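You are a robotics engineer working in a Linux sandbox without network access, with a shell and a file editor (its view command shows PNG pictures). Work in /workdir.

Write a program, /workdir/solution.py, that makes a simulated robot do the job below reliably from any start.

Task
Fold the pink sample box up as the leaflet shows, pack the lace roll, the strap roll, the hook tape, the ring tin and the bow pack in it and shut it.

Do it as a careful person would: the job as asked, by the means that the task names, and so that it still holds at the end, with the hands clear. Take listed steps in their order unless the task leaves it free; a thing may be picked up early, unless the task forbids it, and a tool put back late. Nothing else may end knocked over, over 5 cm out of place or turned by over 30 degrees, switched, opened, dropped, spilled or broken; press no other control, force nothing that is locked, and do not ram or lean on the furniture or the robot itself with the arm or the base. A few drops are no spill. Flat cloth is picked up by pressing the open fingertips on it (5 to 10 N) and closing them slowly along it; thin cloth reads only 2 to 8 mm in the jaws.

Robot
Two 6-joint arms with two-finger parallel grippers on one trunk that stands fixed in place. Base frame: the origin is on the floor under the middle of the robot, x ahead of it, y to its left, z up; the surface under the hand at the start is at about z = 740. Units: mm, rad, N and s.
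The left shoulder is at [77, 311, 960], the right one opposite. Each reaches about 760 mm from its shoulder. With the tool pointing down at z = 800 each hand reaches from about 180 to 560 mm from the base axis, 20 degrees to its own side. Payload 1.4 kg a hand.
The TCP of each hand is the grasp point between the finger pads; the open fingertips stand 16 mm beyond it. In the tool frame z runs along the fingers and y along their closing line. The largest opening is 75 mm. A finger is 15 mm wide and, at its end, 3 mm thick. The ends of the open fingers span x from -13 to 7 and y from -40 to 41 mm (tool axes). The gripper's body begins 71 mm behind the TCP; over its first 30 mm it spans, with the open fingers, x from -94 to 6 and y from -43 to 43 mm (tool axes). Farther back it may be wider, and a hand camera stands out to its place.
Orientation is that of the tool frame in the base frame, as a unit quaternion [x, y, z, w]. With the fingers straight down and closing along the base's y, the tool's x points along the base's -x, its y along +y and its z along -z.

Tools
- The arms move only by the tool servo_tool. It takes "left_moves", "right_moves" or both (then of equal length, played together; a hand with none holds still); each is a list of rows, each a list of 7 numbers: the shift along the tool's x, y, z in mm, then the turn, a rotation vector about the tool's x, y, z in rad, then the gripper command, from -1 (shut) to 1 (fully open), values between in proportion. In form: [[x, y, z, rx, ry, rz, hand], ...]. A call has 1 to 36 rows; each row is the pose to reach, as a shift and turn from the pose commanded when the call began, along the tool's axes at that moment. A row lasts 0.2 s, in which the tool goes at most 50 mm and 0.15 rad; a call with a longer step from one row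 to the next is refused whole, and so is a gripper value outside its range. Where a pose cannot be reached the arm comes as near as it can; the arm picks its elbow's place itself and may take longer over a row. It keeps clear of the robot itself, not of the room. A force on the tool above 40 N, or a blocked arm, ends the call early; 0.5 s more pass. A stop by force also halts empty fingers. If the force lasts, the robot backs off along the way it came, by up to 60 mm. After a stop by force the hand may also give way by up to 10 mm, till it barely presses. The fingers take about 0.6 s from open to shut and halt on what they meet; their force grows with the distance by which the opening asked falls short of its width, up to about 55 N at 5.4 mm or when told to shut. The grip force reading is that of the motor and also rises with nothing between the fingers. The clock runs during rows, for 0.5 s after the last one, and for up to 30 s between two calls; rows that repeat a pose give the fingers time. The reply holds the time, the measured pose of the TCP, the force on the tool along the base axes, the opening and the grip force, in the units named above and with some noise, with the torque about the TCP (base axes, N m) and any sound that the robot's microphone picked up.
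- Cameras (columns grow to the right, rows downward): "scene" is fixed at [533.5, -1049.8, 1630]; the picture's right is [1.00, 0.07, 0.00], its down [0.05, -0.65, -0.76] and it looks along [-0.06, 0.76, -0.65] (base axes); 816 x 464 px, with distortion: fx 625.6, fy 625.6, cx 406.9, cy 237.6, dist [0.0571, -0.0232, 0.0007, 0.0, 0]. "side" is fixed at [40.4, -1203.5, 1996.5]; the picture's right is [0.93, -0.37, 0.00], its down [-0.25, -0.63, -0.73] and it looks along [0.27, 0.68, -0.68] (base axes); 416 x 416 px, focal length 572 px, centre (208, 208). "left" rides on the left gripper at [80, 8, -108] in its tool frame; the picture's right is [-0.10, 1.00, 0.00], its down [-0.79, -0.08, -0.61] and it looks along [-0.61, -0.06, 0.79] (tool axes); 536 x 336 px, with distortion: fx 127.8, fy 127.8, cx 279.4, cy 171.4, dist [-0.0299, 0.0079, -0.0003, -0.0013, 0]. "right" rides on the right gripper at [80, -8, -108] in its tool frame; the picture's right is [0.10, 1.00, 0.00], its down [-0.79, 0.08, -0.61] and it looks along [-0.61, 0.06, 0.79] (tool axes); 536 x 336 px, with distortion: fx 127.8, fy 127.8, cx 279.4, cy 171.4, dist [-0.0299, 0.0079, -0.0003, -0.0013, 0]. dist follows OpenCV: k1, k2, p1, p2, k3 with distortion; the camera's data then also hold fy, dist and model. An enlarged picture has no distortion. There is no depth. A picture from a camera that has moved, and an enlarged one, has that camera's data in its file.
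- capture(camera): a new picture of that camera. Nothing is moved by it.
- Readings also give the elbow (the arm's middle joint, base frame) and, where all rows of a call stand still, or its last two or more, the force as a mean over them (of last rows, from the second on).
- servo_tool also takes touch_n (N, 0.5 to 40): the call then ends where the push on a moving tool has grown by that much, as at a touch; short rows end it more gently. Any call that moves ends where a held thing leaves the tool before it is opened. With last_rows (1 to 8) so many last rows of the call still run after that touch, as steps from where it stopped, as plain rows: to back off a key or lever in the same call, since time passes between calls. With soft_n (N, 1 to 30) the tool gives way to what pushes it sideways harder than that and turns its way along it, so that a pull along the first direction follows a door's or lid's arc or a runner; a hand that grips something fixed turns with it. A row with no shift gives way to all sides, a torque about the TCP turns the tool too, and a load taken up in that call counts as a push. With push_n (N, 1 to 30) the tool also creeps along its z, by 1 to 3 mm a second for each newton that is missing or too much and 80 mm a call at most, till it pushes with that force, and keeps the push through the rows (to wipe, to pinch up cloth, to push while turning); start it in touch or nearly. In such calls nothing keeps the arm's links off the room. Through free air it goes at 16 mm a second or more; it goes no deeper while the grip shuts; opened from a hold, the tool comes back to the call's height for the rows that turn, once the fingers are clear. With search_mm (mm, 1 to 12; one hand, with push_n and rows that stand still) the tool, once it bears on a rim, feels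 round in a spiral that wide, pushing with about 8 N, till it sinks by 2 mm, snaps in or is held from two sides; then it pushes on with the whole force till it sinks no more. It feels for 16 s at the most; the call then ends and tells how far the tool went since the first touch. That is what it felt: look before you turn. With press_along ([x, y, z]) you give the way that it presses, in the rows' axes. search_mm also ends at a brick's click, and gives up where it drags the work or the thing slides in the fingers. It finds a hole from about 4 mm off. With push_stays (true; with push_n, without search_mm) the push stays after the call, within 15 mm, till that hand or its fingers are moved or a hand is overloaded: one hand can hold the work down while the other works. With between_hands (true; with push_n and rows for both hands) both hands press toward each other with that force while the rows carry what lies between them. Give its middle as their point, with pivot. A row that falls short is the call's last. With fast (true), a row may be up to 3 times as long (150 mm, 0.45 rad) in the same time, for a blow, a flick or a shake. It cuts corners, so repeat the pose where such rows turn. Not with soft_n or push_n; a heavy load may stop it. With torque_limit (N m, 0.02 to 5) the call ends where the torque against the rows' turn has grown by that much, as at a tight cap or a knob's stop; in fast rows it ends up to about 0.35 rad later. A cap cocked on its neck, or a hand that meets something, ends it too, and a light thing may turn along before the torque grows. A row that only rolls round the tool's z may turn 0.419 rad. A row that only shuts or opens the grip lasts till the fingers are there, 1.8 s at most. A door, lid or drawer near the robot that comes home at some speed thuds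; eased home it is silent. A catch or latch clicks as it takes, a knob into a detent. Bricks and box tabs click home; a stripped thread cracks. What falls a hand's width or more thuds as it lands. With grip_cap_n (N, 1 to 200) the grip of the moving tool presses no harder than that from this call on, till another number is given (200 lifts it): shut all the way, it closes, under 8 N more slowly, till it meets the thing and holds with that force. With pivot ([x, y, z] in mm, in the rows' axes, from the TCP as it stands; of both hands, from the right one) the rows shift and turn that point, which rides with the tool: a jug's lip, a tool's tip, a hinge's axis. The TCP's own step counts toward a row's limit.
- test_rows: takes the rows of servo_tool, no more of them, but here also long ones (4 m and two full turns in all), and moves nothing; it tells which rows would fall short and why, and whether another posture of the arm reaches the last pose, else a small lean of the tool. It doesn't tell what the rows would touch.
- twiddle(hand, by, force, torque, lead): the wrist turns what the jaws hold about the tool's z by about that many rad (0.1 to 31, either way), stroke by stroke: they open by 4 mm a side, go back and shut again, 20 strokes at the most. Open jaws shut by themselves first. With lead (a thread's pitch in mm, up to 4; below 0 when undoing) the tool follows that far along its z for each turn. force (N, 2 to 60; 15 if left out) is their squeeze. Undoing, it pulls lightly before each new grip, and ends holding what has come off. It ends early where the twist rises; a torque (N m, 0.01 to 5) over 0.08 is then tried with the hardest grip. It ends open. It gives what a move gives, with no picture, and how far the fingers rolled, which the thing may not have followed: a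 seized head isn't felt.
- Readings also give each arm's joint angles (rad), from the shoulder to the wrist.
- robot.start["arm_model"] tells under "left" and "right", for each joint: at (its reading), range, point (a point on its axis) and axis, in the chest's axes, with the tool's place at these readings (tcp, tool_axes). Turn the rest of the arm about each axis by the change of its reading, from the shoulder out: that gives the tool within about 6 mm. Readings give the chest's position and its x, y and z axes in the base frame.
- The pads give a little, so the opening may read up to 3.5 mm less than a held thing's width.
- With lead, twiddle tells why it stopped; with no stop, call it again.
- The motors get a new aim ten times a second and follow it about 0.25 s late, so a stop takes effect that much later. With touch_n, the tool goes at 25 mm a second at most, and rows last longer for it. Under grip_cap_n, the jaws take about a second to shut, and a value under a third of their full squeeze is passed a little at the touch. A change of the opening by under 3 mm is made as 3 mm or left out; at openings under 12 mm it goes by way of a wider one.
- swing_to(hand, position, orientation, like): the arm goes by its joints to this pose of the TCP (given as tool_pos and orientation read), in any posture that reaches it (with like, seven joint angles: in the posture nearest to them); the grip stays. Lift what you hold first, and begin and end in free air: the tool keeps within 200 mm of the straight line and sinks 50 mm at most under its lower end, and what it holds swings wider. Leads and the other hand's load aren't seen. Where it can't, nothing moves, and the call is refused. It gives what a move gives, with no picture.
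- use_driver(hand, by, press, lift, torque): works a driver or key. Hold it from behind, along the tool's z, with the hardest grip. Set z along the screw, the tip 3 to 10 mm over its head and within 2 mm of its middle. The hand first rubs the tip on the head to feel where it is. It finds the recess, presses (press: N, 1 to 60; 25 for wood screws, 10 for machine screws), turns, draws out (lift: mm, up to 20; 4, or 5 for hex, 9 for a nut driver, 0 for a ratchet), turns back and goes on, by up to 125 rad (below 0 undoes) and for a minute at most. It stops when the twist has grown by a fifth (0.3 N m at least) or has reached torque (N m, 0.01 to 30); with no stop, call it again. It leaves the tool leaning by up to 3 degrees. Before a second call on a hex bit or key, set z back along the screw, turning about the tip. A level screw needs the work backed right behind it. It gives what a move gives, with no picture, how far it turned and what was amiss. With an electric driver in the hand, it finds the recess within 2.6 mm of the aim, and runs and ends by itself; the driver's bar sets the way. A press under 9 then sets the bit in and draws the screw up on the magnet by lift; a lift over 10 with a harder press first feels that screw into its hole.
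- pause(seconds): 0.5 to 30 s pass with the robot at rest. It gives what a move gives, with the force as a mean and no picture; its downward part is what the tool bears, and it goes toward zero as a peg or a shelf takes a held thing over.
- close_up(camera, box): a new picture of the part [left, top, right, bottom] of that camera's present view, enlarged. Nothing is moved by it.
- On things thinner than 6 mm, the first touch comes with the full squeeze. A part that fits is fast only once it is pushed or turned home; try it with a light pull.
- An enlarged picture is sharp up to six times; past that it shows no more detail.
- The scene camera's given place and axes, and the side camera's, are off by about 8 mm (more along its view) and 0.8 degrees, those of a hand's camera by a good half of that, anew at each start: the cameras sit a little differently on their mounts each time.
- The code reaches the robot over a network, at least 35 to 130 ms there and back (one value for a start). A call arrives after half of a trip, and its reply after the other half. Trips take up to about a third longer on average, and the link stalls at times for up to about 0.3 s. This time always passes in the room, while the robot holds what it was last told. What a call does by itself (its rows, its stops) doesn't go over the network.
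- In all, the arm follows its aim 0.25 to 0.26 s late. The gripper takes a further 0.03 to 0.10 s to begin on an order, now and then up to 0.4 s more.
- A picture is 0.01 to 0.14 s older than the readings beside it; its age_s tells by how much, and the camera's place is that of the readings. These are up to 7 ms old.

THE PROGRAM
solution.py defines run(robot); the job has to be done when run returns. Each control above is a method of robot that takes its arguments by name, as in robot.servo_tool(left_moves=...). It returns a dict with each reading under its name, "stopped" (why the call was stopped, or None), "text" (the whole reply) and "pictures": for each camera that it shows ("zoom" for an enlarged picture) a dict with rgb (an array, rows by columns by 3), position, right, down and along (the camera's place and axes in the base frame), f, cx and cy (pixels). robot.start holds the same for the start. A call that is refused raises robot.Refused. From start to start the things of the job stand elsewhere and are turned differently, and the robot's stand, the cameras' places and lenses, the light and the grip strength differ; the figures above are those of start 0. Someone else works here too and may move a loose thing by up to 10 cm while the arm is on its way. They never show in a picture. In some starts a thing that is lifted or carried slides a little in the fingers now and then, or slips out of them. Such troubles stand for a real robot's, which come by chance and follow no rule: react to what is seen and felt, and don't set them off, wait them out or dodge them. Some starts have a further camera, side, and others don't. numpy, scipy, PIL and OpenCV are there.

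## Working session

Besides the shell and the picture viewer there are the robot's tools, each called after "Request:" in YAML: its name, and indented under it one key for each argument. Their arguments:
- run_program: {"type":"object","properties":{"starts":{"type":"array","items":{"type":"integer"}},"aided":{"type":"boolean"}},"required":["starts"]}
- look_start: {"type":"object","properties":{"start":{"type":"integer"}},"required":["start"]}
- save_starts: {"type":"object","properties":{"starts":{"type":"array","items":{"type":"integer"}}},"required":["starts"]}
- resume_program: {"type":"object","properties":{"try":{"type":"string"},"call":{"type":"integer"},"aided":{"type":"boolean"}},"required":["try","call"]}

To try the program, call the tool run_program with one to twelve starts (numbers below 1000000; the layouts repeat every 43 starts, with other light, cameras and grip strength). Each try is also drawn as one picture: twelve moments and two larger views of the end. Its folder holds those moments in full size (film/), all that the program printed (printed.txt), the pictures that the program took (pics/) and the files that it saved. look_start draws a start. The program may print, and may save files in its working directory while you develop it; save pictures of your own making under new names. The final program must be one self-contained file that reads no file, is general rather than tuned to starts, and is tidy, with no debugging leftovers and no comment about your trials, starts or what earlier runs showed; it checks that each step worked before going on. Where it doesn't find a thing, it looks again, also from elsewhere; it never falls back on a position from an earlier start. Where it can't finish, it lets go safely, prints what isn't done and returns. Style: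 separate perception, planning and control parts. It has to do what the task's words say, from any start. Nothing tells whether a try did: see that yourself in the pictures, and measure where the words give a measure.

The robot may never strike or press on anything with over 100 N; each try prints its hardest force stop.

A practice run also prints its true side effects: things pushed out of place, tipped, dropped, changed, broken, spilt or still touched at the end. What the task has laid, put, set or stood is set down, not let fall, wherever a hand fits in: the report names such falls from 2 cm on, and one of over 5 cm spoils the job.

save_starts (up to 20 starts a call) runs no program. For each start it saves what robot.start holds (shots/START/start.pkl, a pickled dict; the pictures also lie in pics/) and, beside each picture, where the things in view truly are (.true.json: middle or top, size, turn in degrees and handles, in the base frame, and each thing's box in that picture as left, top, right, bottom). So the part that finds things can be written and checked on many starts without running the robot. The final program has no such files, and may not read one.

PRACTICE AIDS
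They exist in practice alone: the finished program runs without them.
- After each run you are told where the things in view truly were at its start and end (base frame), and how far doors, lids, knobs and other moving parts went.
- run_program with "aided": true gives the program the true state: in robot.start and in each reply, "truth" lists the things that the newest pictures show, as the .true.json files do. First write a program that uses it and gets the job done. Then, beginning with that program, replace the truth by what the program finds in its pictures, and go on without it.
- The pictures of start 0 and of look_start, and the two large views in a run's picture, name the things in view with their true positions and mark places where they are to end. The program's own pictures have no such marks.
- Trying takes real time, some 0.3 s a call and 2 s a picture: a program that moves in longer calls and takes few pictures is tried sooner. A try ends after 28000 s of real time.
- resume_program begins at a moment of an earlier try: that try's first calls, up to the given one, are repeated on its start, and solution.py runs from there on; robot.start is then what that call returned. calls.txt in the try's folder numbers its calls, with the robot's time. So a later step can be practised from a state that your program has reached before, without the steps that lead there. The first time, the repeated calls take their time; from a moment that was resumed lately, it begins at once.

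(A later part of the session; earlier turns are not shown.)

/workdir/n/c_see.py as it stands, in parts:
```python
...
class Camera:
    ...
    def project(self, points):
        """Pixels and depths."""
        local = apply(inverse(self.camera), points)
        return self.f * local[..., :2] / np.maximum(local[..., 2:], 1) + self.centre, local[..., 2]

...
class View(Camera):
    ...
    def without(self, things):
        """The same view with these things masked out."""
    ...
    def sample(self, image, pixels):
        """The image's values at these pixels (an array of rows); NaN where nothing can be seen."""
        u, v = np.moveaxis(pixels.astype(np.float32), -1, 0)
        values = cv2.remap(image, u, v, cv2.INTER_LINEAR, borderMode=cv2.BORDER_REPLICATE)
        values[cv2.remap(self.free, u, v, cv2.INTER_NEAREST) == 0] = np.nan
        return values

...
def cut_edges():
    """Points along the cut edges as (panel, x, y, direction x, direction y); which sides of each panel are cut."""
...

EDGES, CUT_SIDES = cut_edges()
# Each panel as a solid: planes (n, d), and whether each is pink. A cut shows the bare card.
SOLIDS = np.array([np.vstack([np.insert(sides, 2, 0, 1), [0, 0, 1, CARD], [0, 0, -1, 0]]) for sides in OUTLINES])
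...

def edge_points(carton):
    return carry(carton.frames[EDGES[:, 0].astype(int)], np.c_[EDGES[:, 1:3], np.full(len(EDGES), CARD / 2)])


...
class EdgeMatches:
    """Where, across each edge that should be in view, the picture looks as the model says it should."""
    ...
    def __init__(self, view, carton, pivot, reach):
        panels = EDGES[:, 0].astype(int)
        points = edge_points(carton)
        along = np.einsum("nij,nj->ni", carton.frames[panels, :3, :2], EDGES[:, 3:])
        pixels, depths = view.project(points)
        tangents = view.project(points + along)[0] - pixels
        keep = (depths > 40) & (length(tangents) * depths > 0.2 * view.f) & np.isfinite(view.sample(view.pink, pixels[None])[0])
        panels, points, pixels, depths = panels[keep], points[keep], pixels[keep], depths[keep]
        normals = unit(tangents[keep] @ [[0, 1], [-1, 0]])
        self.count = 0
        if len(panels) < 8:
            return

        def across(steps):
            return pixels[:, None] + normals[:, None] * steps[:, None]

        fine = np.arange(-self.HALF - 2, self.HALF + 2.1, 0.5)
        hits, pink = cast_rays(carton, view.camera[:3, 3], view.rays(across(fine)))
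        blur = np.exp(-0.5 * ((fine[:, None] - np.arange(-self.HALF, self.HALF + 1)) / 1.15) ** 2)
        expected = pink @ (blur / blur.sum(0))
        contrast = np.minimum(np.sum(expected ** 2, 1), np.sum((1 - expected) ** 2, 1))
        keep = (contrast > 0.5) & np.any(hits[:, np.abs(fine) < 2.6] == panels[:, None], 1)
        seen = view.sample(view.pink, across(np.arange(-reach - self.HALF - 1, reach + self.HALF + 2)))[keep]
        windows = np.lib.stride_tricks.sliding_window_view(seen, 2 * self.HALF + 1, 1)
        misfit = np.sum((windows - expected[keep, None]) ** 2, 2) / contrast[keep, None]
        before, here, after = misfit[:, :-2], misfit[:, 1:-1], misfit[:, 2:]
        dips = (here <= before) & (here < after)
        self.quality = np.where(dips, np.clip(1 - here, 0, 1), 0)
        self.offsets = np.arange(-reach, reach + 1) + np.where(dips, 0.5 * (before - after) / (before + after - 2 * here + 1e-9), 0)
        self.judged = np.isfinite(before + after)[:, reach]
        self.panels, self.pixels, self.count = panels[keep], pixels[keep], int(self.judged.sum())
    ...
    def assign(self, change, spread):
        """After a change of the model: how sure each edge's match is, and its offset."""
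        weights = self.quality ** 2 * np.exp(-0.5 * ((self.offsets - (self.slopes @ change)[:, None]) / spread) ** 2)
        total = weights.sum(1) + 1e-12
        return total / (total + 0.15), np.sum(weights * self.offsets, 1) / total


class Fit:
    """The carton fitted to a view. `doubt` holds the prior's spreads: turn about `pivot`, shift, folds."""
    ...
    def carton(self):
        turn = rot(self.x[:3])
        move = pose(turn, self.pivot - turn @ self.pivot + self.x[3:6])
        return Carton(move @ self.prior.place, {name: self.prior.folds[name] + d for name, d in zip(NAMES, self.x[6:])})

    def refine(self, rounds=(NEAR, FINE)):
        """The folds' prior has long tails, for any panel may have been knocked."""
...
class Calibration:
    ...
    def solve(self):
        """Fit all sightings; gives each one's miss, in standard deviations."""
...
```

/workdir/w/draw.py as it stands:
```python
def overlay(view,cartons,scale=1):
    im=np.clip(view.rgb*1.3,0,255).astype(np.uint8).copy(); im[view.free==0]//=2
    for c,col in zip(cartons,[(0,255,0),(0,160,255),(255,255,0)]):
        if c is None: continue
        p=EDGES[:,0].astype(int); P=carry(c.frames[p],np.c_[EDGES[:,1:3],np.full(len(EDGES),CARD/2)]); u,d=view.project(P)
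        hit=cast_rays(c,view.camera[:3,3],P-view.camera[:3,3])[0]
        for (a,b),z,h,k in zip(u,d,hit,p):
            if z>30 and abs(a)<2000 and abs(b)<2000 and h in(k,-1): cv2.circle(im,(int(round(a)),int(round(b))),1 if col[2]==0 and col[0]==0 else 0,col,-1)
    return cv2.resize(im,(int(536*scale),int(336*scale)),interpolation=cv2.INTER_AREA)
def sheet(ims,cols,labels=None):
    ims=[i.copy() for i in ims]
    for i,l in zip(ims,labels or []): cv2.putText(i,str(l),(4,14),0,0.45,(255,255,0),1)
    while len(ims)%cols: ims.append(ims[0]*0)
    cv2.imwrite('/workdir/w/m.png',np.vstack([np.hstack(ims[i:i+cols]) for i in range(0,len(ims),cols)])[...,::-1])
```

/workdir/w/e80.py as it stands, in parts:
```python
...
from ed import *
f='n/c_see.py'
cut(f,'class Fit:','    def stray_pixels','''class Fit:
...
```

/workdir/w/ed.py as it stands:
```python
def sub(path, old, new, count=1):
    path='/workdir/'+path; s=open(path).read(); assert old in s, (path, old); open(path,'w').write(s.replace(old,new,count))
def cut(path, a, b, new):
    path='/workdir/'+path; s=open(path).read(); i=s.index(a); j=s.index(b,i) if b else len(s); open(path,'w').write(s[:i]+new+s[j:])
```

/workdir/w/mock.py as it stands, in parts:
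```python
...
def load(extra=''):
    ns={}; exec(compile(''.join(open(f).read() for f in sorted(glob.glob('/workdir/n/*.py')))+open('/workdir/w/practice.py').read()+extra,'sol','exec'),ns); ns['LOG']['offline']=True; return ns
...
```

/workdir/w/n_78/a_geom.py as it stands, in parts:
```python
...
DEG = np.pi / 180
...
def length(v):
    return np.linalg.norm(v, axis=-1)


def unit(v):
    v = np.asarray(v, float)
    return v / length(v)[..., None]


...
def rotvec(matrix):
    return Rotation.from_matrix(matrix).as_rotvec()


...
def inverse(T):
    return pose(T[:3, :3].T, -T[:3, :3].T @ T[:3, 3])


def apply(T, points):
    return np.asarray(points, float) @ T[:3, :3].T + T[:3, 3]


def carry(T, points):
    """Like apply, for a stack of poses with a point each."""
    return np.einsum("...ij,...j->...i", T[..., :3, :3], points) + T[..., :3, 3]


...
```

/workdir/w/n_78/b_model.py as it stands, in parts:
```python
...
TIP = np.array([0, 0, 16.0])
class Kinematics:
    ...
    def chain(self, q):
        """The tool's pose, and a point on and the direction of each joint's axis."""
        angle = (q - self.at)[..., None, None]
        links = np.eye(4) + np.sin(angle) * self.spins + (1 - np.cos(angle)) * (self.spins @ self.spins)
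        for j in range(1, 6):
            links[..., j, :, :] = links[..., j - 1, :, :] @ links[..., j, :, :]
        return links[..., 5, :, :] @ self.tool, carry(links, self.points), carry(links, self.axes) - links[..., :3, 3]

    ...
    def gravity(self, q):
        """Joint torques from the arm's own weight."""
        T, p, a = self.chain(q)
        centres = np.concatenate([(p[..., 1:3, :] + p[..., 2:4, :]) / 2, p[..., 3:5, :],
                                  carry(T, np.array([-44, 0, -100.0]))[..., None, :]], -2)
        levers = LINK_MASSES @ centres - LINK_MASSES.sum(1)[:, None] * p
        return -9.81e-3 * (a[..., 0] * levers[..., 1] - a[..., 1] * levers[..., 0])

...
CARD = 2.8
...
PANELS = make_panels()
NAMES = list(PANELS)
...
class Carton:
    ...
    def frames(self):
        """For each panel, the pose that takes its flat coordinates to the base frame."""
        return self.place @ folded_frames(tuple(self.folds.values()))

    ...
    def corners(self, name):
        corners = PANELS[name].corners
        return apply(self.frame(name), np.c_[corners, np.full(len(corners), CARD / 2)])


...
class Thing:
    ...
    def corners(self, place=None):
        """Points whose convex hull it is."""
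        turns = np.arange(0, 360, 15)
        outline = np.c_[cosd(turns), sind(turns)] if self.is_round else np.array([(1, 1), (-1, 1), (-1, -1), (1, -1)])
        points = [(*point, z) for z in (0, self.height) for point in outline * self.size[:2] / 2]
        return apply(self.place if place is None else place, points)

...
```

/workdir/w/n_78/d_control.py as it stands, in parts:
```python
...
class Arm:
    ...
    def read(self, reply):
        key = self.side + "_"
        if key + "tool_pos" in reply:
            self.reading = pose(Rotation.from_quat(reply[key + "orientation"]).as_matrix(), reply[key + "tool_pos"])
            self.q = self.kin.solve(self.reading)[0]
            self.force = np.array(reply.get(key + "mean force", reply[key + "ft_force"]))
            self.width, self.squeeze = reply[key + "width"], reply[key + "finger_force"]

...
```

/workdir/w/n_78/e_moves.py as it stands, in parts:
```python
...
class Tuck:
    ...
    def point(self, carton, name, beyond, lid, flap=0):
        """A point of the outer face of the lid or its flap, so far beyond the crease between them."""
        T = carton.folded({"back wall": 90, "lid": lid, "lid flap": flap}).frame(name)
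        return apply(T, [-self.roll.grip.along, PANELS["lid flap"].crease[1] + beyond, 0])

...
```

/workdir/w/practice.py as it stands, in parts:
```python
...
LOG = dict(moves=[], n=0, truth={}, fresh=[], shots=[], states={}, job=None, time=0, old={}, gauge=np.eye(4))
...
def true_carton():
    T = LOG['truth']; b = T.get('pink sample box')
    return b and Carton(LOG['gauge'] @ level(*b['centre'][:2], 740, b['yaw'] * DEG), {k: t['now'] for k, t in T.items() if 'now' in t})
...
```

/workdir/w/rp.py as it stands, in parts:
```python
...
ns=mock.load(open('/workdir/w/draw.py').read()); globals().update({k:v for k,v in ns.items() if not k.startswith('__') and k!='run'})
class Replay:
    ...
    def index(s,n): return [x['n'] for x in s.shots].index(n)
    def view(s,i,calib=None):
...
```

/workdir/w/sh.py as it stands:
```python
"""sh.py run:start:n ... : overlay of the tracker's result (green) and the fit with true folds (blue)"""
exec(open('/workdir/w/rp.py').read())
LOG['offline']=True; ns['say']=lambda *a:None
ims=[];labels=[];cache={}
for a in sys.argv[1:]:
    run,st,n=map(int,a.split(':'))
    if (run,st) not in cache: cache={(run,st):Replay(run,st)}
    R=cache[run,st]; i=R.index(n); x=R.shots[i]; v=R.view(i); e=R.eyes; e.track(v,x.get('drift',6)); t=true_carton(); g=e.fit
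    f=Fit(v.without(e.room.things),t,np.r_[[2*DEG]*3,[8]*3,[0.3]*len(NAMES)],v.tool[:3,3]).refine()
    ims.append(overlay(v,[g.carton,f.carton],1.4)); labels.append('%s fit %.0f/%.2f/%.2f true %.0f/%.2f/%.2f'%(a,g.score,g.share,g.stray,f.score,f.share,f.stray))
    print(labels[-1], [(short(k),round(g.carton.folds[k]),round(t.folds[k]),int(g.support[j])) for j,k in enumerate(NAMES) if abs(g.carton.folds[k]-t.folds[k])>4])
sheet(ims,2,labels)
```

View /workdir/w/m.png

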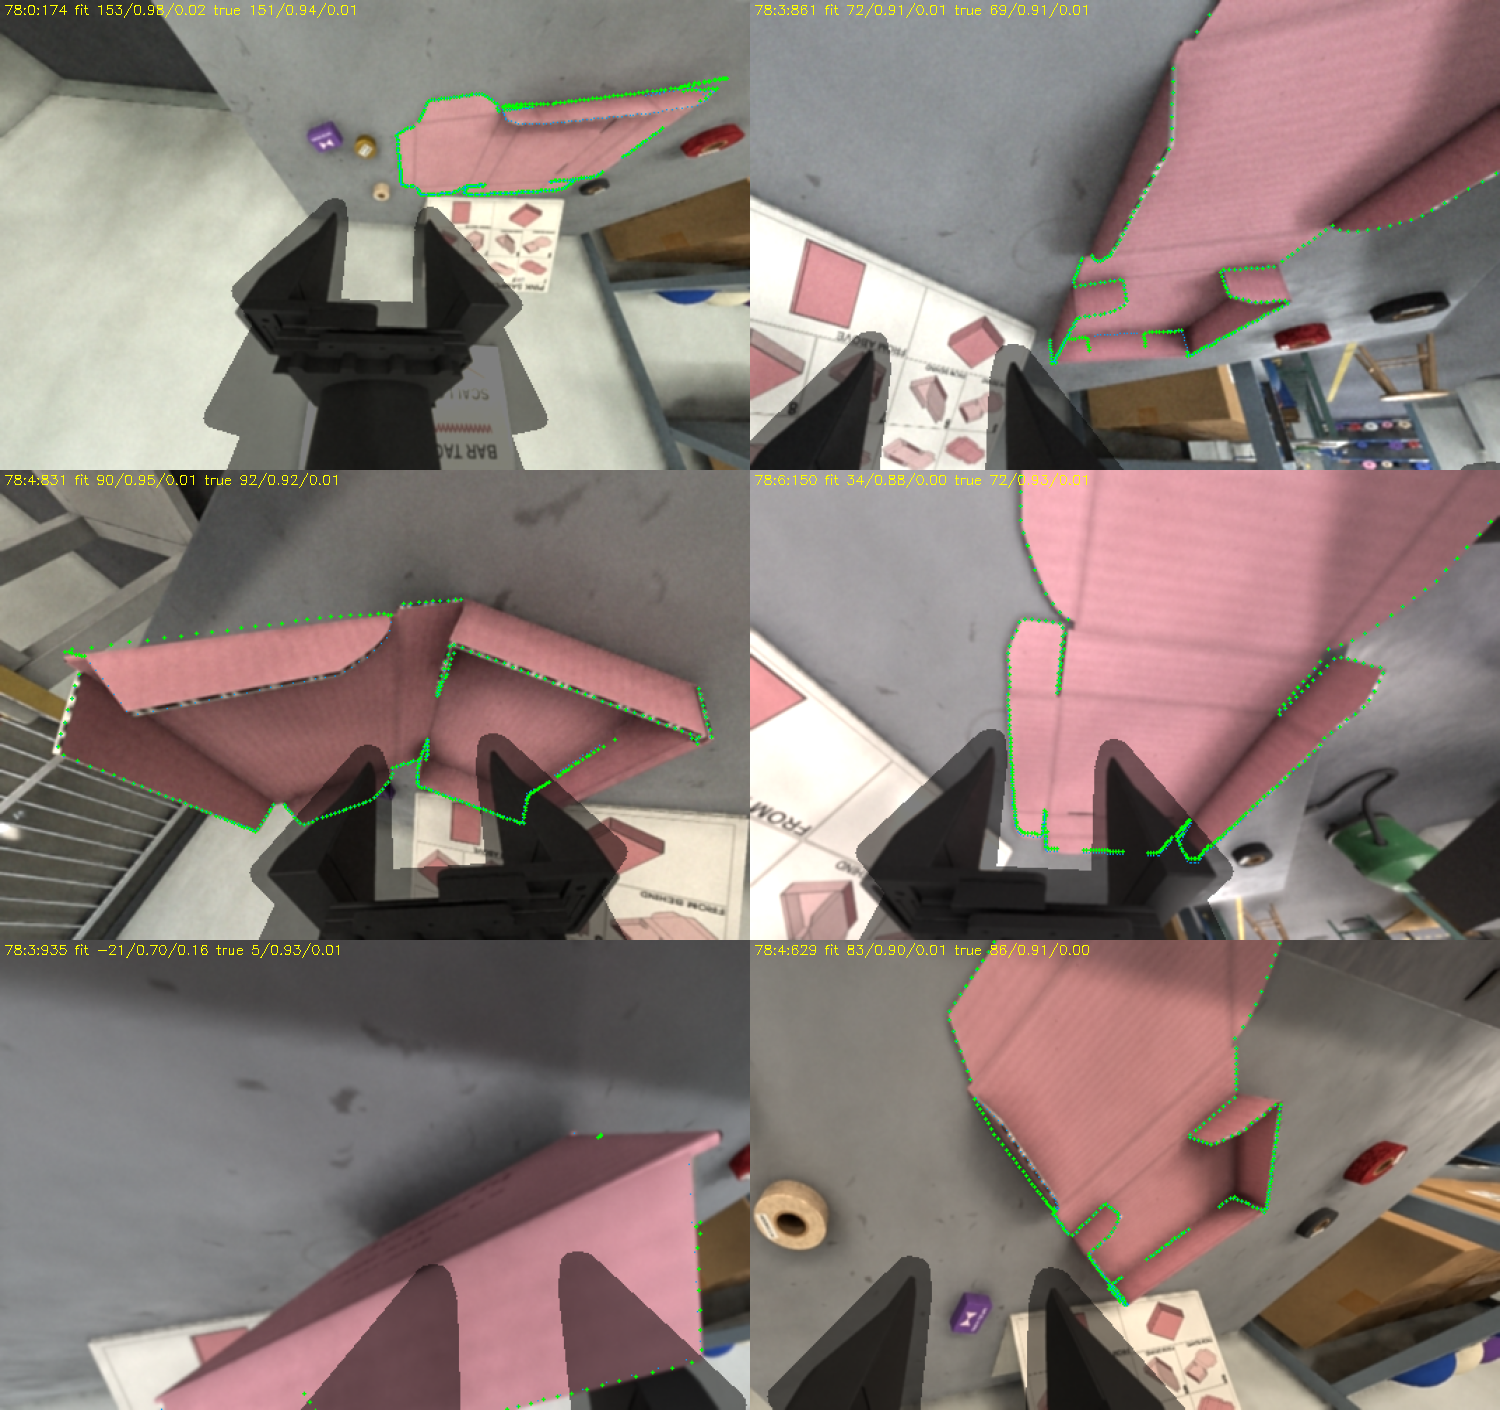

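```bash
cd /workdir; head -75 runs/078_start6/log.txt | cut -c1-200
```

```text
10/8s  blank l True ('miss 0.1', 1, 1, '[416.3  73.6 737.2]')
10/8s  blank r True ('miss 0.4', 2, 1, '[416.1  69.3 739.1]')
19/14s  blank l True ('miss 0.6', 3, 1, '[416.6  69.2 739.1]')
19/14s  blank r True ('miss 0.4', 4, 1, '[416.3  69.2 738.8]')
19/14s  room True 261.3145394149185 [-627.5  565. ] 635.3145394149185 [-321   99] [[-0.02, -0.04], [0.02, -0.02]]
22/22s  blank l True ('miss 0.2', 5, 1, '[414.7  68.7 739.6]')
24/28s  blank l True ('miss 0.7', 6, 1, '[414.   68.8 740.5]')
26/31s  blank l True ('miss 0.9', 7, 1, '[413.7  69.2 740.8]')
28/34s  blank l True ('miss 0.6', 8, 1, '[413.9  69.2 739.5]')
30/37s  blank l True ('miss 2.1', 9, 1, '[413.1  68.5 740.2]')
32/40s  blank l True ('miss 2.5', 10, 1, '[413.9  68.2 741.3]')
34/44s  blank l True ('miss 1.4', 11, 1, '[413.9  68.  741.1]')
36/48s  blank l True ('miss 1.3', 12, 1, '[413.9  68.  741.3]')
38/55s  blank l True ('miss 0.8', 13, 1, '[413.8  68.1 741.2]')
40/58s  blank l True ('miss 1.3', 14, 1, '[413.8  68.3 741.3]')
43/67s  blank l True ('miss 1.9', 15, 1, '[413.7  68.3 741.4]')
46/77s  blank r True ('miss 1.1', 16, 1, '[413.   68.2 741.6]')
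48/79s  blank r True ('miss 0.9', 17, 1, '[412.9  68.1 742.5]')
50/85s  blank r True ('miss 1.3', 18, 1, '[413.8  67.4 741.7]')
52/90s  blank r True ('miss 1.2', 19, 1, '[413.5  67.1 740.9]')
54/93s  blank r True ('miss 1.1', 20, 1, '[412.9  66.7 741.5]')
57/97s  blank r True ('miss 0.9', 21, 1, '[412.6  66.7 741.4]')
59/105s  blank r True ('miss 1.7', 22, 1, '[412.6  67.1 741.4]')
61/107s  blank r True ('miss 1.7', 23, 1, '[412.5  66.6 742.2]')
63/110s  blank r True ('miss 0.8', 24, 1, '[412.4  66.5 742.3]')
65/117s  blank r True ('miss 2.1', 25, 1, '[412.1  66.5 742.3]')
67/123s  blank r True ('miss 2.1', 26, 1, '[412.2  66.6 742.3]')
67/123s  room True 256.1580135588341 [-630.  560.] 628.1580135588341 [-324   96] [[-0.02, -0.04], [0.02, -0.02]]
67/123s  things lace [-1.3 -0.1] 0.75; strap [ 0.7 -1.7] 0.91; hook [-0.8  0.8] 0.74; ring [ 4.3 -0.7] 0.67; bow [0.9 0.4] 0 0.88
67/123s == state: bending up the right side
67/123s >> raise_panel Straddle(l name=right side side=1 lean=0 along=28.0) 55 128 cost 0.7
70/134s  see l  0.96/145/0.01 (413 68 147)  | err [1.4 1.6 0. ] -0.0  0.1s
81/153s  see l  0.96/102/0.00 (414 68 147) rs=15 | err [0.9 1.1 1. ] -0.1  0.2s
81/153s   stroke dip 3 sq 15 peak 128 None 66.1/11 42.1/0 true 17
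90/172s  see l  0.98/108/0.00 (422 62 145) rs=28 | err [1.  0.9 1. ] 0.3  0.2s
90/172s   stroke dip 2 sq 15 peak 128 None 65.0/10 39.8/6 39.8/16 true 28
101/192s  see l  0.98/110/0.00 (430 55 144) rs=37 | err [2.4 1.4 0.4] -0.1 rs:-2 0.1s
101/192s   stroke dip 2 sq 15 peak 128 None 65.2/10 33.7/10 33.7/11 true 39
109/209s  see l  0.98/109/0.00 (434 52 143) rs=65 | err [2.2 1.3 0.4] -0.1  0.1s
109/209s   stroke dip 2 sq 16 peak 128 reached 57.8/4 25.4/0 25.0/0 true 66
113/216s  see l  1.00/224/0.01 (430 51 142)  | err [-1.9  0.4 -0.1] -0.4  0.1s
113/216s == state: creasing the right side
113/216s >> crease Overfold(r name=right side side=1 lean=0 along=-56) 88 cost 0.5
116/226s  see r  0.96/144/0.00 (432 53 142)  | err [ 0.9  2.  -0.7] -0.3  0.0s
131/256s  see r  1.00/221/0.00 (432 52 143) rs=84 rfe=-4 rbe=-4 | err [-0.7  2.4 -0.4] -0.0  0.1s
133/261s  see r  0.97/152/0.00 (433 52 143)  | err [ 0.6  1.9 -0.4] -0.2 rs:+2 0.0s
148/292s  see r  1.00/218/0.01 (433 51 143) rs=89 rfe=-9 rbe=-9 | err [-0.8  2.2 -0.4] 0.1 rs:+2 0.1s
148/292s == state: bending up the left side
148/292s >> raise_panel Straddle(r name=left side side=-1 lean=-6 along=56) 55 128 cost 1.4
150/296s  see r  0.89/116/0.00 (449 58 143) rs=86 | err [15.2  8.8  6. ] 0.1  0.0s
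164/318s  see r  0.85/102/0.00 (449 56 143) rs=83 ls=13 | err [15.4  7.4  5.7] -0.1 rs:-4 ls:+13 0.1s
164/318s   stroke dip 3 sq 16 peak 128 None 63.5/13 37.1/0 true 0
174/335s  see r  0.79/82/0.01 (454 55 143) ls=20 | err [17.6  8.3  5.2] -0.2 rs:-6 ls:+20 lfe:+2 0.1s
174/335s   stroke dip 2 sq 16 peak 128 None 62.3/11 25.9/0 true 0
183/349s  see r  0.93/122/0.00 (445 51 142) ls=4 | err [ 8.   6.  -1.4] 0.7 ls:+4 0.2s
183/349s   stroke dip 2 sq 18 peak 128 skidded 53.1/4 true 0
193/366s  see r  0.69/72/0.01 (454 57 143) rs=80 ls=13 | err [18.2 12.   4.1] 0.9 rs:-6 ls:-4 0.5s
193/366s   stroke dip 4 sq 16 peak 128 None 65.0/12 46.8/0 true 17
203/383s  see r BAD 0.49/51/0.03 (462 65 141) ls=19 | err [32.9 16.5  4.9] -1.8 rs:-6 0.4s
204/383s  see r  0.81/93/0.00 (450 59 142)  | err [20.6 10.4  5.2] -0.4 rs:-8 ls:-6 0.2s
204/383s   stroke dip 2 sq 18 peak 128 None 59.4/10 40.3/16 true 20
215/403s  see r  0.66/76/0.01 (448 63 142) rs=77 ls=23 | err [23.2 11.5  5. ] -0.7 rs:-10 ls:-2 0.5s
215/403s   stroke dip 2 sq 19 peak 128 None 57.1/9 39.8/16 39.8/16 true 25
226/422s  see r  0.79/87/0.01 (437 65 142) ls=27 | err [17.8 10.2  3.8] -0.4 rs:-11 ls:-2 0.1s
226/422s   stroke dip 2 sq 19 peak 128 None 57.1/8 38.0/16 38.0/16 true 29
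231/428s  see r  0.99/144/0.00 (428 59 143) rs=83 lfe=3 | err [8.4 4.3 1. ] -0.1 ls:-4 lfe:+3 lbe:+2 0.0s
231/428s == state: bending up the left side
231/428s >> raise_panel Straddle(r name=left side side=-1 lean=-6 along=56) 55 128 cost 1.2
233/430s  see r  1.00/131/0.00 (425 58 143) lbe=3 | err [ 5.8  3.2 -0.8] 0.0 rs:-3 ls:-2 lfe:+2 lbe:+3 0.0s
244/450s NOTE ['stopped in row 6 (right hand): the held thing left the tool; the commanded pose is now the measured one']
248/457s  see r  1.00/91/0.00 (413 64 144) ls=49 | err [ 4.1  0.9 -0.5] 0.1 rs:-2 lfe:+2 lbe:+2 0.1s
248/457s   stroke dip 2 sq 19 peak 128 None 56.7/9 34.4/12 21.1/2 true 48
259/476s  see r  1.00/100/0.00 (412 64 144) ls=65 | err [ 3.4  0.6 -0.7] 0.1 lfe:+2 lbe:+2 0.1s
259/476s   stroke dip 2 sq 19 peak 128 reached 51.7/2 24.5/0 24.3/0 true 65
263/481s  see r  1.00/125/0.00 (409 64 144) rs=86 | err [ 0.7  1.  -0.7] 0.1 lbe:+2 0.0s
```

```bash
cd /workdir; cat > w/q3.py <<'EOF'
"""q3.py run start from to: the hand's true pose (by a free fit of the true carton) against the believed one"""
exec(open('/workdir/w/rp.py').read())
LOG['offline']=True; ns['say']=lambda *a:None
run,st,lo,hi=map(int,sys.argv[1:5]); R=Replay(run,st)
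for i,x in enumerate(R.shots):
    if 'drift' not in x or not lo<=x['n']<=hi: continue
    v=R.view(i); t=true_carton(); e=R.eyes
    f=Fit(v.without(e.room.things),t,np.r_[[3*DEG]*3,[15]*3,[0.3]*len(NAMES)],v.tool[:3,3]).refine()
    M=t.place@inverse(f.carton.place); T=M@v.tool
    ax=v.arm.kin.chain(v.q)[2]; r=rotvec(M[:3,:3])/DEG
    print(x['n'],x['side'][0],'q',np.round(v.q,2).tolist(),'g',np.round(v.arm.kin.gravity(v.q)[1:5],2).tolist(),'rot',r.round(1),'j456',np.linalg.solve(ax[3:].T,r).round(1),'tip',(apply(T,TIP)-apply(v.tool,TIP)).round(1),'%.2f/%d'%(f.share,f.support.sum()),'sd',np.sqrt(np.diag(f.covariance)[:3])/DEG)
EOF
OMP_NUM_THREADS=1 python3 w/q3.py 78 6 110 305; python3 - <<'EOF'
import pickle,numpy as np
L=pickle.load(open('/workdir/runs/078_start6/log.pkl','rb'))
print(L['kin'][1]['range'])
for x in L['shots']:
    if x.get('blank') and x['side']=='right': print(np.round(x['state']['arms'][1]['q'],2))
EOF
```

```text
113 l q [0.9, 0.28, 1.92, 0.45, 1.75, 0.2] g [7.78, 5.42, 0.72, -0.07] rot [-0.  -0.4  0.4] j456 [-0.2  0.4  0.2] tip [ 1.2 -1.4 -1. ] 1.00/220 sd [0.2 0.2 0.1]
116 r q [0.87, 0.99, 0.9, 1.19, 1.35, -0.07] g [12.43, 5.29, 0.23, 0.1] rot [ 0.1 -0.2  0.3] j456 [-0.1  0.1 -0.4] tip [-1.8 -2.7  0.8] 0.97/142 sd [0.3 0.4 0.1]
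131 r q [0.97, 0.51, 1.52, 1.05, 1.96, 1.74] g [9.37, 5.17, 0.22, -0.17] rot [-0.2 -0.4  0.1] j456 [-0.2  0.5 -0.1] tip [-0.5 -2.4 -0.8] 1.00/219 sd [0.2 0.2 0.1]
133 r q [0.87, 1.01, 0.87, 1.21, 1.35, -0.08] g [12.52, 5.29, 0.23, 0.1] rot [-0.2 -0.5  0.3] j456 [-0.1  0.5 -0.3] tip [-2.3 -1.7 -0.5] 0.96/146 sd [0.4 0.4 0.1]
148 r q [0.97, 0.51, 1.52, 1.05, 1.96, 1.74] g [9.35, 5.17, 0.22, -0.17] rot [-0.2 -0.4  0. ] j456 [-0.1  0.4 -0. ] tip [-0.2 -1.9 -0.8] 0.99/217 sd [0.2 0.2 0.1]
150 r q [0.52, 1.16, 0.58, 1.25, 1.49, -0.42] g [13.24, 5.4, 0.34, 0.04] rot [-1.5  1.3  0.1] j456 [ 1.9  0.6 -0.1] tip [-14.   -6.7  -6.7] 0.93/122 sd [0.7 0.4 0.2]
164 r q [0.53, 1.21, 0.61, 1.1, 1.5, -0.42] g [13.5, 5.49, 0.42, 0.03] rot [-1.5  1.4  0.1] j456 [ 2.   0.5 -0.2] tip [-14.4  -6.6  -7.9] 0.93/108 sd [0.5 0.3 0.2]
174 r q [0.53, 1.21, 0.62, 1.1, 1.5, -0.41] g [13.48, 5.48, 0.41, 0.03] rot [-1.8  2.   0.2] j456 [ 2.6  0.4 -0.3] tip [-15.9  -7.7  -9.6] 0.90/94 sd [0.5 0.3 0.1]
183 r q [0.52, 1.24, 0.53, 1.14, 1.51, -0.41] g [13.59, 5.51, 0.44, 0.03] rot [-0.4 -0.5 -0.7] j456 [-0.2  0.7  0.6] tip [-10.   -6.4   1.8] 0.93/119 sd [0.5 0.3 0.2]
193 r q [0.51, 1.23, 0.6, 1.12, 1.48, -0.42] g [13.5, 5.46, 0.39, 0.04] rot [-1.7  2.4 -0.7] j456 [2.9 0.4 0.6] tip [-19.2 -10.8 -10.9] 0.93/92 sd [0.6 0.4 0.1]
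203 r q [0.52, 1.26, 0.52, 1.14, 1.51, -0.41] g [13.62, 5.5, 0.43, 0.03] rot [-2.   4.5  0.3] j456 [ 4.9 -0.5 -0.2] tip [-25.8 -13.5 -23.9] 0.97/87 sd [0.6 0.6 0.2]
204 r q [0.52, 1.26, 0.52, 1.14, 1.51, -0.41] g [13.62, 5.5, 0.43, 0.03] rot [-1.   2.3  0.3] j456 [ 2.5 -0.4 -0.3] tip [-18.3  -8.9 -12.2] 1.01/111 sd [0.5 0.4 0.2]
215 r q [0.53, 1.22, 0.59, 1.11, 1.51, -0.41] g [13.53, 5.49, 0.42, 0.03] rot [-1.3  3.2  0. ] j456 [ 3.4 -0.5  0.1] tip [-19.6  -9.7 -17.3] 1.00/104 sd [0.6 0.7 0.2]
226 r q [0.55, 1.21, 0.61, 1.11, 1.52, -0.38] g [13.49, 5.48, 0.41, 0.02] rot [-0.9  2.4 -0.1] j456 [ 2.5 -0.5  0.2] tip [-15.6  -8.8 -12.2] 0.99/103 sd [0.6 0.6 0.2]
231 r q [0.44, 0.98, 0.5, 1.27, 1.27, -0.38] g [12.53, 5.41, 0.61, 0.13] rot [ 0.1 -0.3 -0.1] j456 [-0.3  0.1  0.1] tip [-10.2  -3.8  -3.5] 0.99/143 sd [0.5 0.4 0.3]
233 r q [0.55, 1.14, 0.61, 1.23, 1.49, -0.38] g [13.17, 5.42, 0.36, 0.04] rot [-0.2 -0.2 -0.1] j456 [-0.   0.3  0.1] tip [-6.4 -2.8  0.6] 1.00/131 sd [0.7 0.4 0.1]
248 r q [0.55, 1.15, 0.82, 1.03, 1.46, -0.39] g [13.14, 5.34, 0.33, 0.05] rot [ 1.   1.1 -0.1] j456 [ 0.4 -1.4  0.3] tip [-4.  -1.3 -5.1] 0.98/90 sd [0.8 0.8 0.2]
259 r q [0.58, 1.09, 0.9, 0.99, 1.5, -0.37] g [12.92, 5.36, 0.37, 0.03] rot [ 0.4  0.6 -0.1] j456 [ 0.3 -0.6  0.2] tip [-3.3 -1.1 -1.7] 0.98/99 sd [0.9 0.8 0.2]
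263 r q [0.65, 0.71, 1.34, 0.72, 1.03, -0.75] g [11.08, 5.49, 0.57, 0.22] rot [ 0.3  0.2 -0.1] j456 [-0.1 -0.3  0.3] tip [-0.1 -1.9  0.2] 0.98/124 sd [0.5 0.4 0.2]
265 r q [0.69, 1.04, 0.81, 1.18, 1.7, -0.27] g [12.74, 5.37, 0.3, -0.06] rot [-0.3 -0.1 -0.3] j456 [0.1 0.3 0.2] tip [-3.6 -1.1  1. ] 0.98/130 sd [0.6 0.5 0.2]
281 r q [0.44, 0.9, 0.71, 1.07, 1.27, -0.38] g [12.35, 5.66, 0.69, 0.12] rot [ 0.9 -1.1 -0.2] j456 [-1.5 -0.2  0.4] tip [ 1.3 -0.6  4.8] 1.00/135 sd [0.4 0.4 0.2]
284 r q [0.69, 0.99, 0.92, 1.12, 1.7, -0.27] g [12.47, 5.33, 0.29, -0.06] rot [-0.1 -0.2 -0.2] j456 [-0.   0.2  0.1] tip [-3.1 -0.4  1. ] 0.99/141 sd [0.6 0.6 0.2]
299 r q [0.65, 0.71, 1.33, 0.71, 1.03, -0.74] g [11.1, 5.53, 0.59, 0.22] rot [ 1.6 -1.2 -0.1] j456 [-2.1 -0.4  0.4] tip [8.7 3.1 9.2] 0.99/132 sd [0.6 0.4 0.2]
301 r q [0.51, 0.48, 1.79, 0.83, 1.54, 1.12] g [8.71, 4.77, 0.21, 0.01] rot [-0.2  0.1 -0.1] j456 [0.2 0.2 0.1] tip [0.4 1.5 0.4] 0.99/120 sd [0.3 0.4 0.1]
305 l q [0.17, 0.52, 1.74, 0.92, 1.61, 1.11] g [8.94, 4.7, 0.12, -0.02] rot [-0.2  0.4 -0.1] j456 [ 0.3 -0.2 -0.1] tip [ 0.5 -0.2  0.8] 1.00/106 sd [0.5 0.6 0.3]
[[-2.58309     3.01942   ]
 [-1.53589     2.05949   ]
 [ 0.48569216  3.05433   ]
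 [-1.53589     1.53589   ]
 [ 0.03491     3.10669   ]
 [-2.05949     2.05949   ]]
[0.26 0.   1.6  1.42 1.6  0.26]
[ 0.1  -0.11  1.78  0.86  1.6   0.08]
[ 0.44  0.87  0.85  0.99  1.28 -0.38]
[ 0.15  0.69  1.42  0.52  1.14 -0.04]
[-0.03  0.53  1.83  1.25  1.05  1.48]
[-0.17  0.12  2.25  0.41  0.97 -0.3 ]
[0.6  0.31 2.13 0.26 1.34 1.11]
[ 0.37 -0.32  2.56  0.35  1.61  1.46]
[ 0.98  0.38  2.08 -0.1   1.66 -1.74]
[ 0.77  0.7   1.49  0.56  1.83 -1.65]
[ 0.48  0.4   1.76  1.14  1.2  -1.77]
[0.97 0.49 1.66 0.89 2.01 1.62]
[ 1.15  0.97  0.95  1.06  2.07 -0.89]
```

```bash
cd /workdir; cat > w/e81.py <<'EOF'
import sys; sys.path.insert(0,'/workdir/w')
from ed import *
f='n/c_see.py'
sub(f,'''EDGES, CUT_SIDES = cut_edges()
''','''def crease_edges():
    """The same along the creases, which show as outlines once they are bent; the panel beyond each point."""
    samples = []
    for child, panel in list(enumerate(PANELS.values()))[1:]:
        along = panel.corners[panel.corners @ panel.out[:2] < panel.crease @ panel.out + 2] @ panel.axis[:2]
        samples += [(NAMES.index(panel.parent), *(panel.crease + t * panel.axis)[:2], *panel.axis[:2], child)
                    for t in np.arange(along.min() + 4, along.max() - 3, 7)]
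    return np.array(samples)[:, :-1], np.array(samples)[:, -1].astype(int)


EDGES, CUT_SIDES = cut_edges()
CREASES, BEYOND = crease_edges()
''')
sub(f,'''def edge_points(carton):
    return carry(carton.frames[EDGES[:, 0].astype(int)], np.c_[EDGES[:, 1:3], np.full(len(EDGES), CARD / 2)])
''','''def edge_points(carton, edges=EDGES):
    return carry(carton.frames[edges[:, 0].astype(int)], np.c_[edges[:, 1:3], np.full(len(edges), CARD / 2)])
''')
cut(f,'''        panels = EDGES[:, 0].astype(int)
        points = edge_points(carton)''','''        normals = unit(tangents''','''        bent = np.array(list(carton.folds.values()))[BEYOND] > 25
        edges = np.vstack([EDGES, CREASES[bent]])
        panels, points = edges[:, 0].astype(int), edge_points(carton, edges)
        others = np.r_[panels[:len(EDGES)], BEYOND[bent]]
        along = np.einsum("nij,nj->ni", carton.frames[panels, :3, :2], edges[:, 3:])
        pixels, depths = view.project(points)
        tangents = view.project(points + along)[0] - pixels
        keep = (depths > 40) & (length(tangents) * depths > 0.2 * view.f) & np.isfinite(view.sample(view.pink, pixels[None])[0])
        panels, others, points, pixels, depths = panels[keep], others[keep], points[keep], pixels[keep], depths[keep]
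''')
sub(f,'''        keep = (contrast > 0.5) & np.any(hits[:, np.abs(fine) < 2.6] == panels[:, None], 1)
''','''        hits = hits[:, np.abs(fine) < 2.6]
        keep = (contrast > 0.5) & np.any((hits == panels[:, None]) | (hits == others[:, None]), 1)
''')
EOF
python3 w/e81.py; cat > w/draw.py <<'EOF'
def overlay(view,cartons,scale=1):
    im=np.clip(view.rgb*1.3,0,255).astype(np.uint8).copy(); im[view.free==0]//=2
    im=cv2.resize(im,(int(536*scale),int(336*scale)),interpolation=cv2.INTER_AREA); k=im.shape[1]/view.rgb.shape[1]
    for c,col in zip(cartons,[(0,255,0),(0,160,255),(255,255,0)]):
        if c is None: continue
        m=EdgeMatches(view,c,c.place[:3,3],4)
        if m.count==0: continue
        sure=m.assign(np.zeros(6+len(NAMES)),1.5)[0]
        for (a,b),s,j in zip(m.pixels,sure,m.judged):
            if j: cv2.circle(im,(int(round((a+.5)*k-.5)),int(round((b+.5)*k-.5))),1 if col[2]==0 and col[0]==0 else 0,col if s>0.5 or col[2] else (255,0,0),-1)
    return im
def sheet(ims,cols,labels=None):
    ims=[i.copy() for i in ims]
    for i,l in zip(ims,labels or []): cv2.putText(i,str(l),(4,14),0,0.45,(255,255,0),1)
    while len(ims)%cols: ims.append(ims[0]*0)
    cv2.imwrite('/workdir/w/m.png',np.vstack([np.hstack(ims[i:i+cols]) for i in range(0,len(ims),cols)])[...,::-1])
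EOF
OMP_NUM_THREADS=1 python3 w/sh.py 78:0:174 78:6:203 78:4:831 78:6:150 78:4:1007 78:4:629 2>&1 | tail -7
```

```text
78:0:174 fit 163/0.94/0.01 true 163/0.94/0.02 []
78:6:203 fit -8/0.43/0.06 true 44/0.96/0.00 [('rs', 80, 86, 0)]
78:4:831 fit 140/0.95/0.01 true 141/0.94/0.01 []
78:6:150 fit 34/0.88/0.00 true 72/0.93/0.01 []
78:4:1007 fit 6/1.01/0.00 true 35/1.01/0.00 [('rlw', 94, 89, 0)]
78:4:629 fit 143/0.92/0.01 true 148/0.95/0.00 [('llw', 79, 92, 24)]
```

View /workdir/w/m.png

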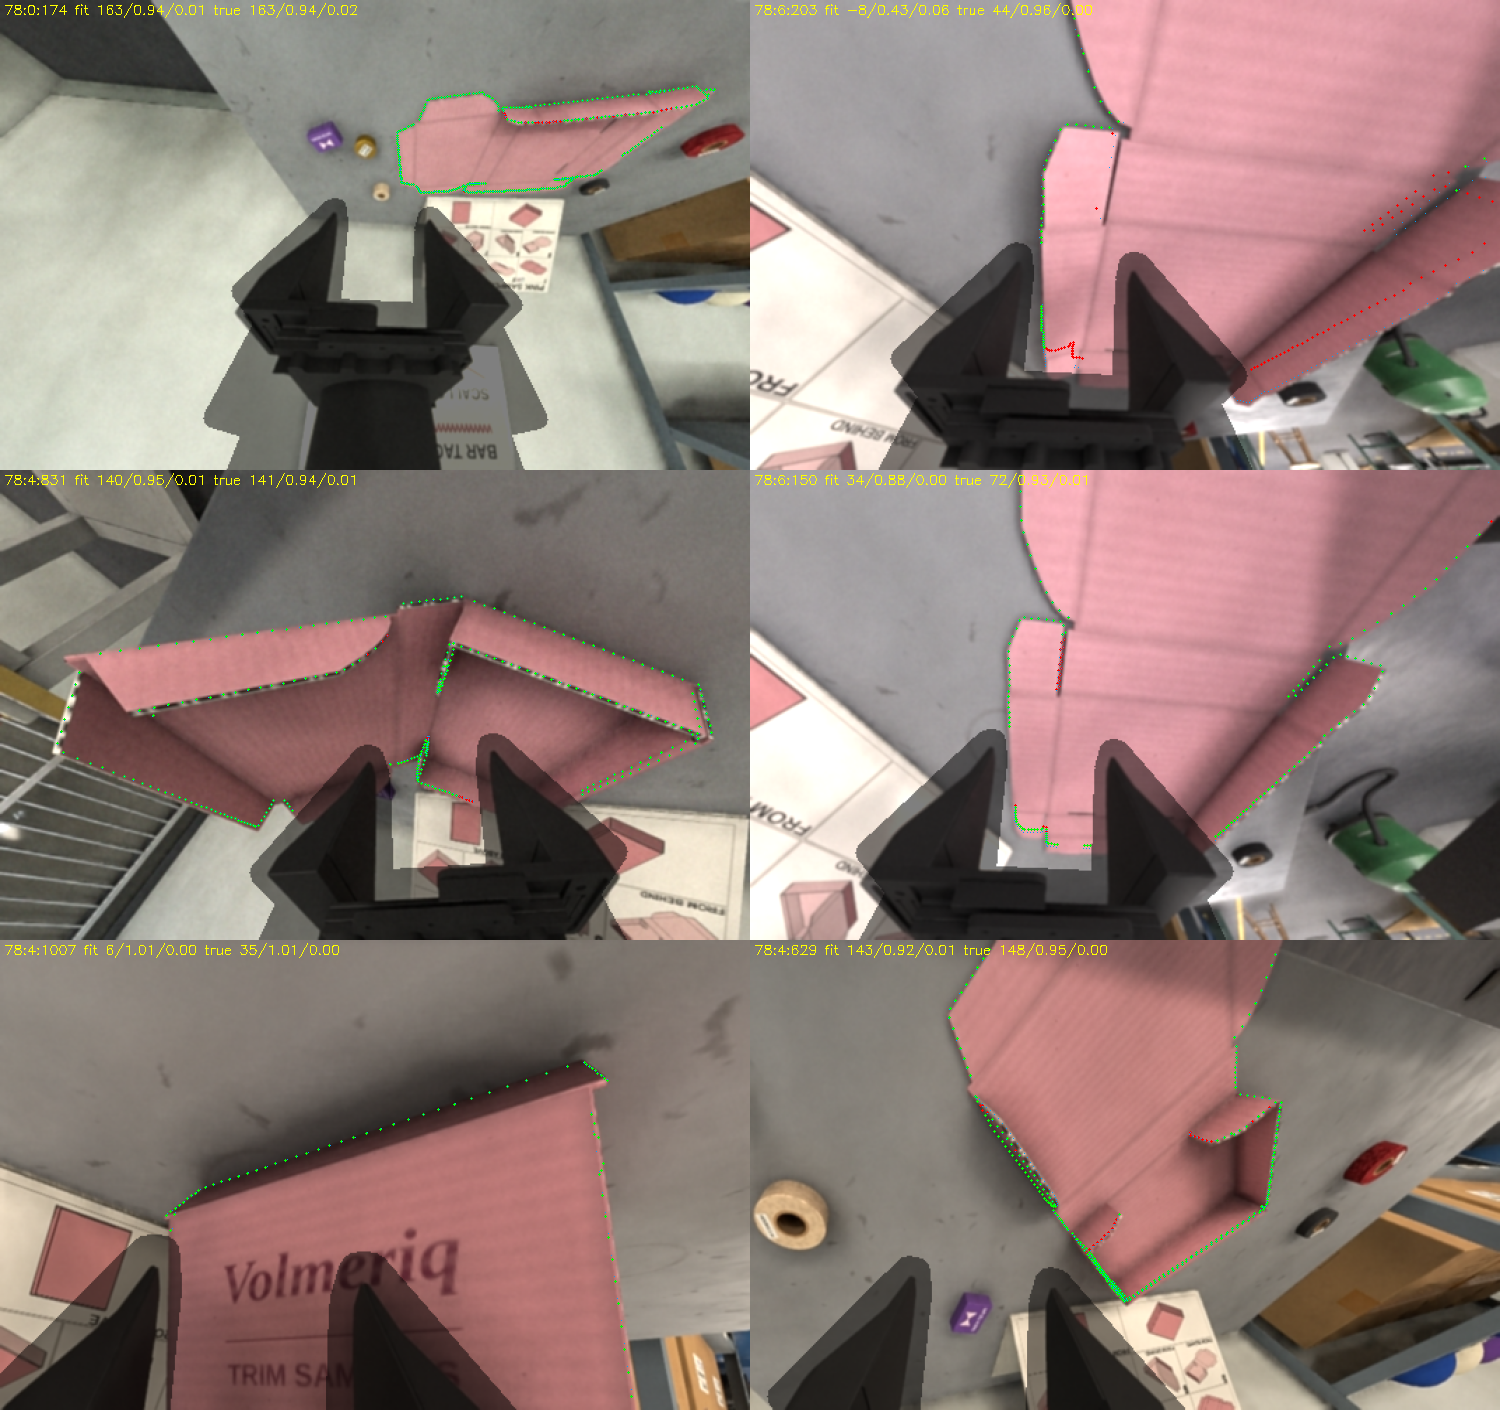

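```bash
cd /workdir; python3 - <<'EOF'
import pickle,numpy as np
L=pickle.load(open('/workdir/runs/078_start6/log.pkl','rb'))
for x in L['shots']:
    if 130<x['n']<250: print(x['n'],x['truth']['pink sample box'],'pink sample box' in x['fresh'],x['picture'].get('age_s'),np.round(x['picture']['position'],1), [k for k in x['truth'] if 'leaf' in k or 'stand' in k and x['n']==131])
print(L['shots'][30]['truth'].keys())
EOF
sed -n 148,152p runs/078_start6/calls.txt; grep -n -i "leaflet\|side effect" runs/078_start6/printed.txt | head
```

```text
131 {'name': 'pink sample box', 'centre': [446.0, 56.0, 742.0], 'size': [203.0, 163.0, 3.0], 'yaw': 144.0, 'tilt': 0, 'foot_top_z': [740.0, 743.0]} True 0.115 [219.5  99.5 961.4] ['box leaflet']
133 {'name': 'pink sample box', 'centre': [446.0, 56.0, 742.0], 'size': [203.0, 163.0, 3.0], 'yaw': 144.0, 'tilt': 0, 'foot_top_z': [740.0, 743.0]} True 0.106 [310.  -12.2 943.1] ['box leaflet']
148 {'name': 'pink sample box', 'centre': [447.0, 55.0, 742.0], 'size': [203.0, 163.0, 3.0], 'yaw': 144.0, 'tilt': 0, 'foot_top_z': [740.0, 743.0]} True 0.109 [219.1  98.3 961.1] ['box leaflet']
150 {'name': 'pink sample box', 'centre': [447.0, 55.0, 742.0], 'size': [203.0, 163.0, 3.0], 'yaw': 144.0, 'tilt': 0, 'foot_top_z': [740.0, 743.0]} True 0.114 [ 455.1 -131.   933. ] ['box leaflet']
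164 {'name': 'pink sample box', 'centre': [447.0, 55.0, 742.0], 'size': [203.0, 163.0, 3.0], 'yaw': 144.0, 'tilt': 0, 'foot_top_z': [740.0, 743.0]} True 0.097 [ 466.8 -123.7  891.5] ['box leaflet']
174 {'name': 'pink sample box', 'centre': [450.0, 53.0, 742.0], 'size': [203.0, 163.0, 3.0], 'yaw': 144.0, 'tilt': 0, 'foot_top_z': [740.0, 743.0]} True 0.096 [ 466.7 -123.7  893.5] ['box leaflet']
183 {'name': 'pink sample box', 'centre': [451.0, 51.0, 742.0], 'size': [203.0, 163.0, 3.0], 'yaw': 143.0, 'tilt': 0, 'foot_top_z': [740.0, 743.0]} True 0.094 [ 472.7 -122.7  900.6] ['box leaflet']
193 {'name': 'pink sample box', 'centre': [449.0, 51.0, 742.0], 'size': [203.0, 163.0, 3.0], 'yaw': 143.0, 'tilt': 0, 'foot_top_z': [740.0, 743.0]} True 0.121 [ 467.5 -128.6  887.8] ['box leaflet']
203 {'name': 'pink sample box', 'centre': [443.0, 55.0, 742.0], 'size': [203.0, 163.0, 3.0], 'yaw': 144.0, 'tilt': 0, 'foot_top_z': [740.0, 743.0]} True 0.096 [ 472.4 -122.   894. ] ['box leaflet']
204 {'name': 'pink sample box', 'centre': [443.0, 55.0, 742.0], 'size': [203.0, 163.0, 3.0], 'yaw': 144.0, 'tilt': 0, 'foot_top_z': [740.0, 743.0]} True 0.112 [ 469.2 -123.7  893.5] ['box leaflet']
215 {'name': 'pink sample box', 'centre': [438.0, 58.0, 742.0], 'size': [203.0, 163.0, 3.0], 'yaw': 144.0, 'tilt': 0, 'foot_top_z': [740.0, 743.0]} True 0.111 [ 466.9 -121.2  894. ] ['box leaflet']
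226 {'name': 'pink sample box', 'centre': [433.0, 61.0, 742.0], 'size': [203.0, 163.0, 3.0], 'yaw': 144.0, 'tilt': 0, 'foot_top_z': [740.0, 743.0]} True 0.101 [ 460.  -114.5  894.3] ['box leaflet']
231 {'name': 'pink sample box', 'centre': [433.0, 61.0, 742.0], 'size': [203.0, 163.0, 3.0], 'yaw': 144.0, 'tilt': 0, 'foot_top_z': [740.0, 743.0]} True 0.097 [ 462.7 -146.  1010.3] ['box leaflet']
233 {'name': 'pink sample box', 'centre': [433.0, 61.0, 742.0], 'size': [203.0, 163.0, 3.0], 'yaw': 144.0, 'tilt': 0, 'foot_top_z': [740.0, 743.0]} True 0.112 [ 446.  -118.   935.5] ['box leaflet']
248 {'name': 'pink sample box', 'centre': [422.0, 69.0, 742.0], 'size': [203.0, 163.0, 3.0], 'yaw': 145.0, 'tilt': 0, 'foot_top_z': [740.0, 743.0]} True 0.095 [ 442.3 -120.4  875.9] ['box leaflet']
dict_keys(['pink sample box', 'lace roll', 'inside', 'strap roll', 'hook tape', 'ring tin', 'bow pack', 'right front ear', 'right side', 'lid flap', 'inner wall', 'wall top', 'front wall', 'left lid wing', 'moulded cup', 'right back ear', 'back wall', 'lid', 'right lid wing', 'left back ear', 'left front ear', 'left side', 'box leaflet'])
148 292.2 s close_up
149 296.7 s servo_tool
150 296.8 s close_up
151 298.2 s servo_tool
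152 299.5 s servo_tool
```

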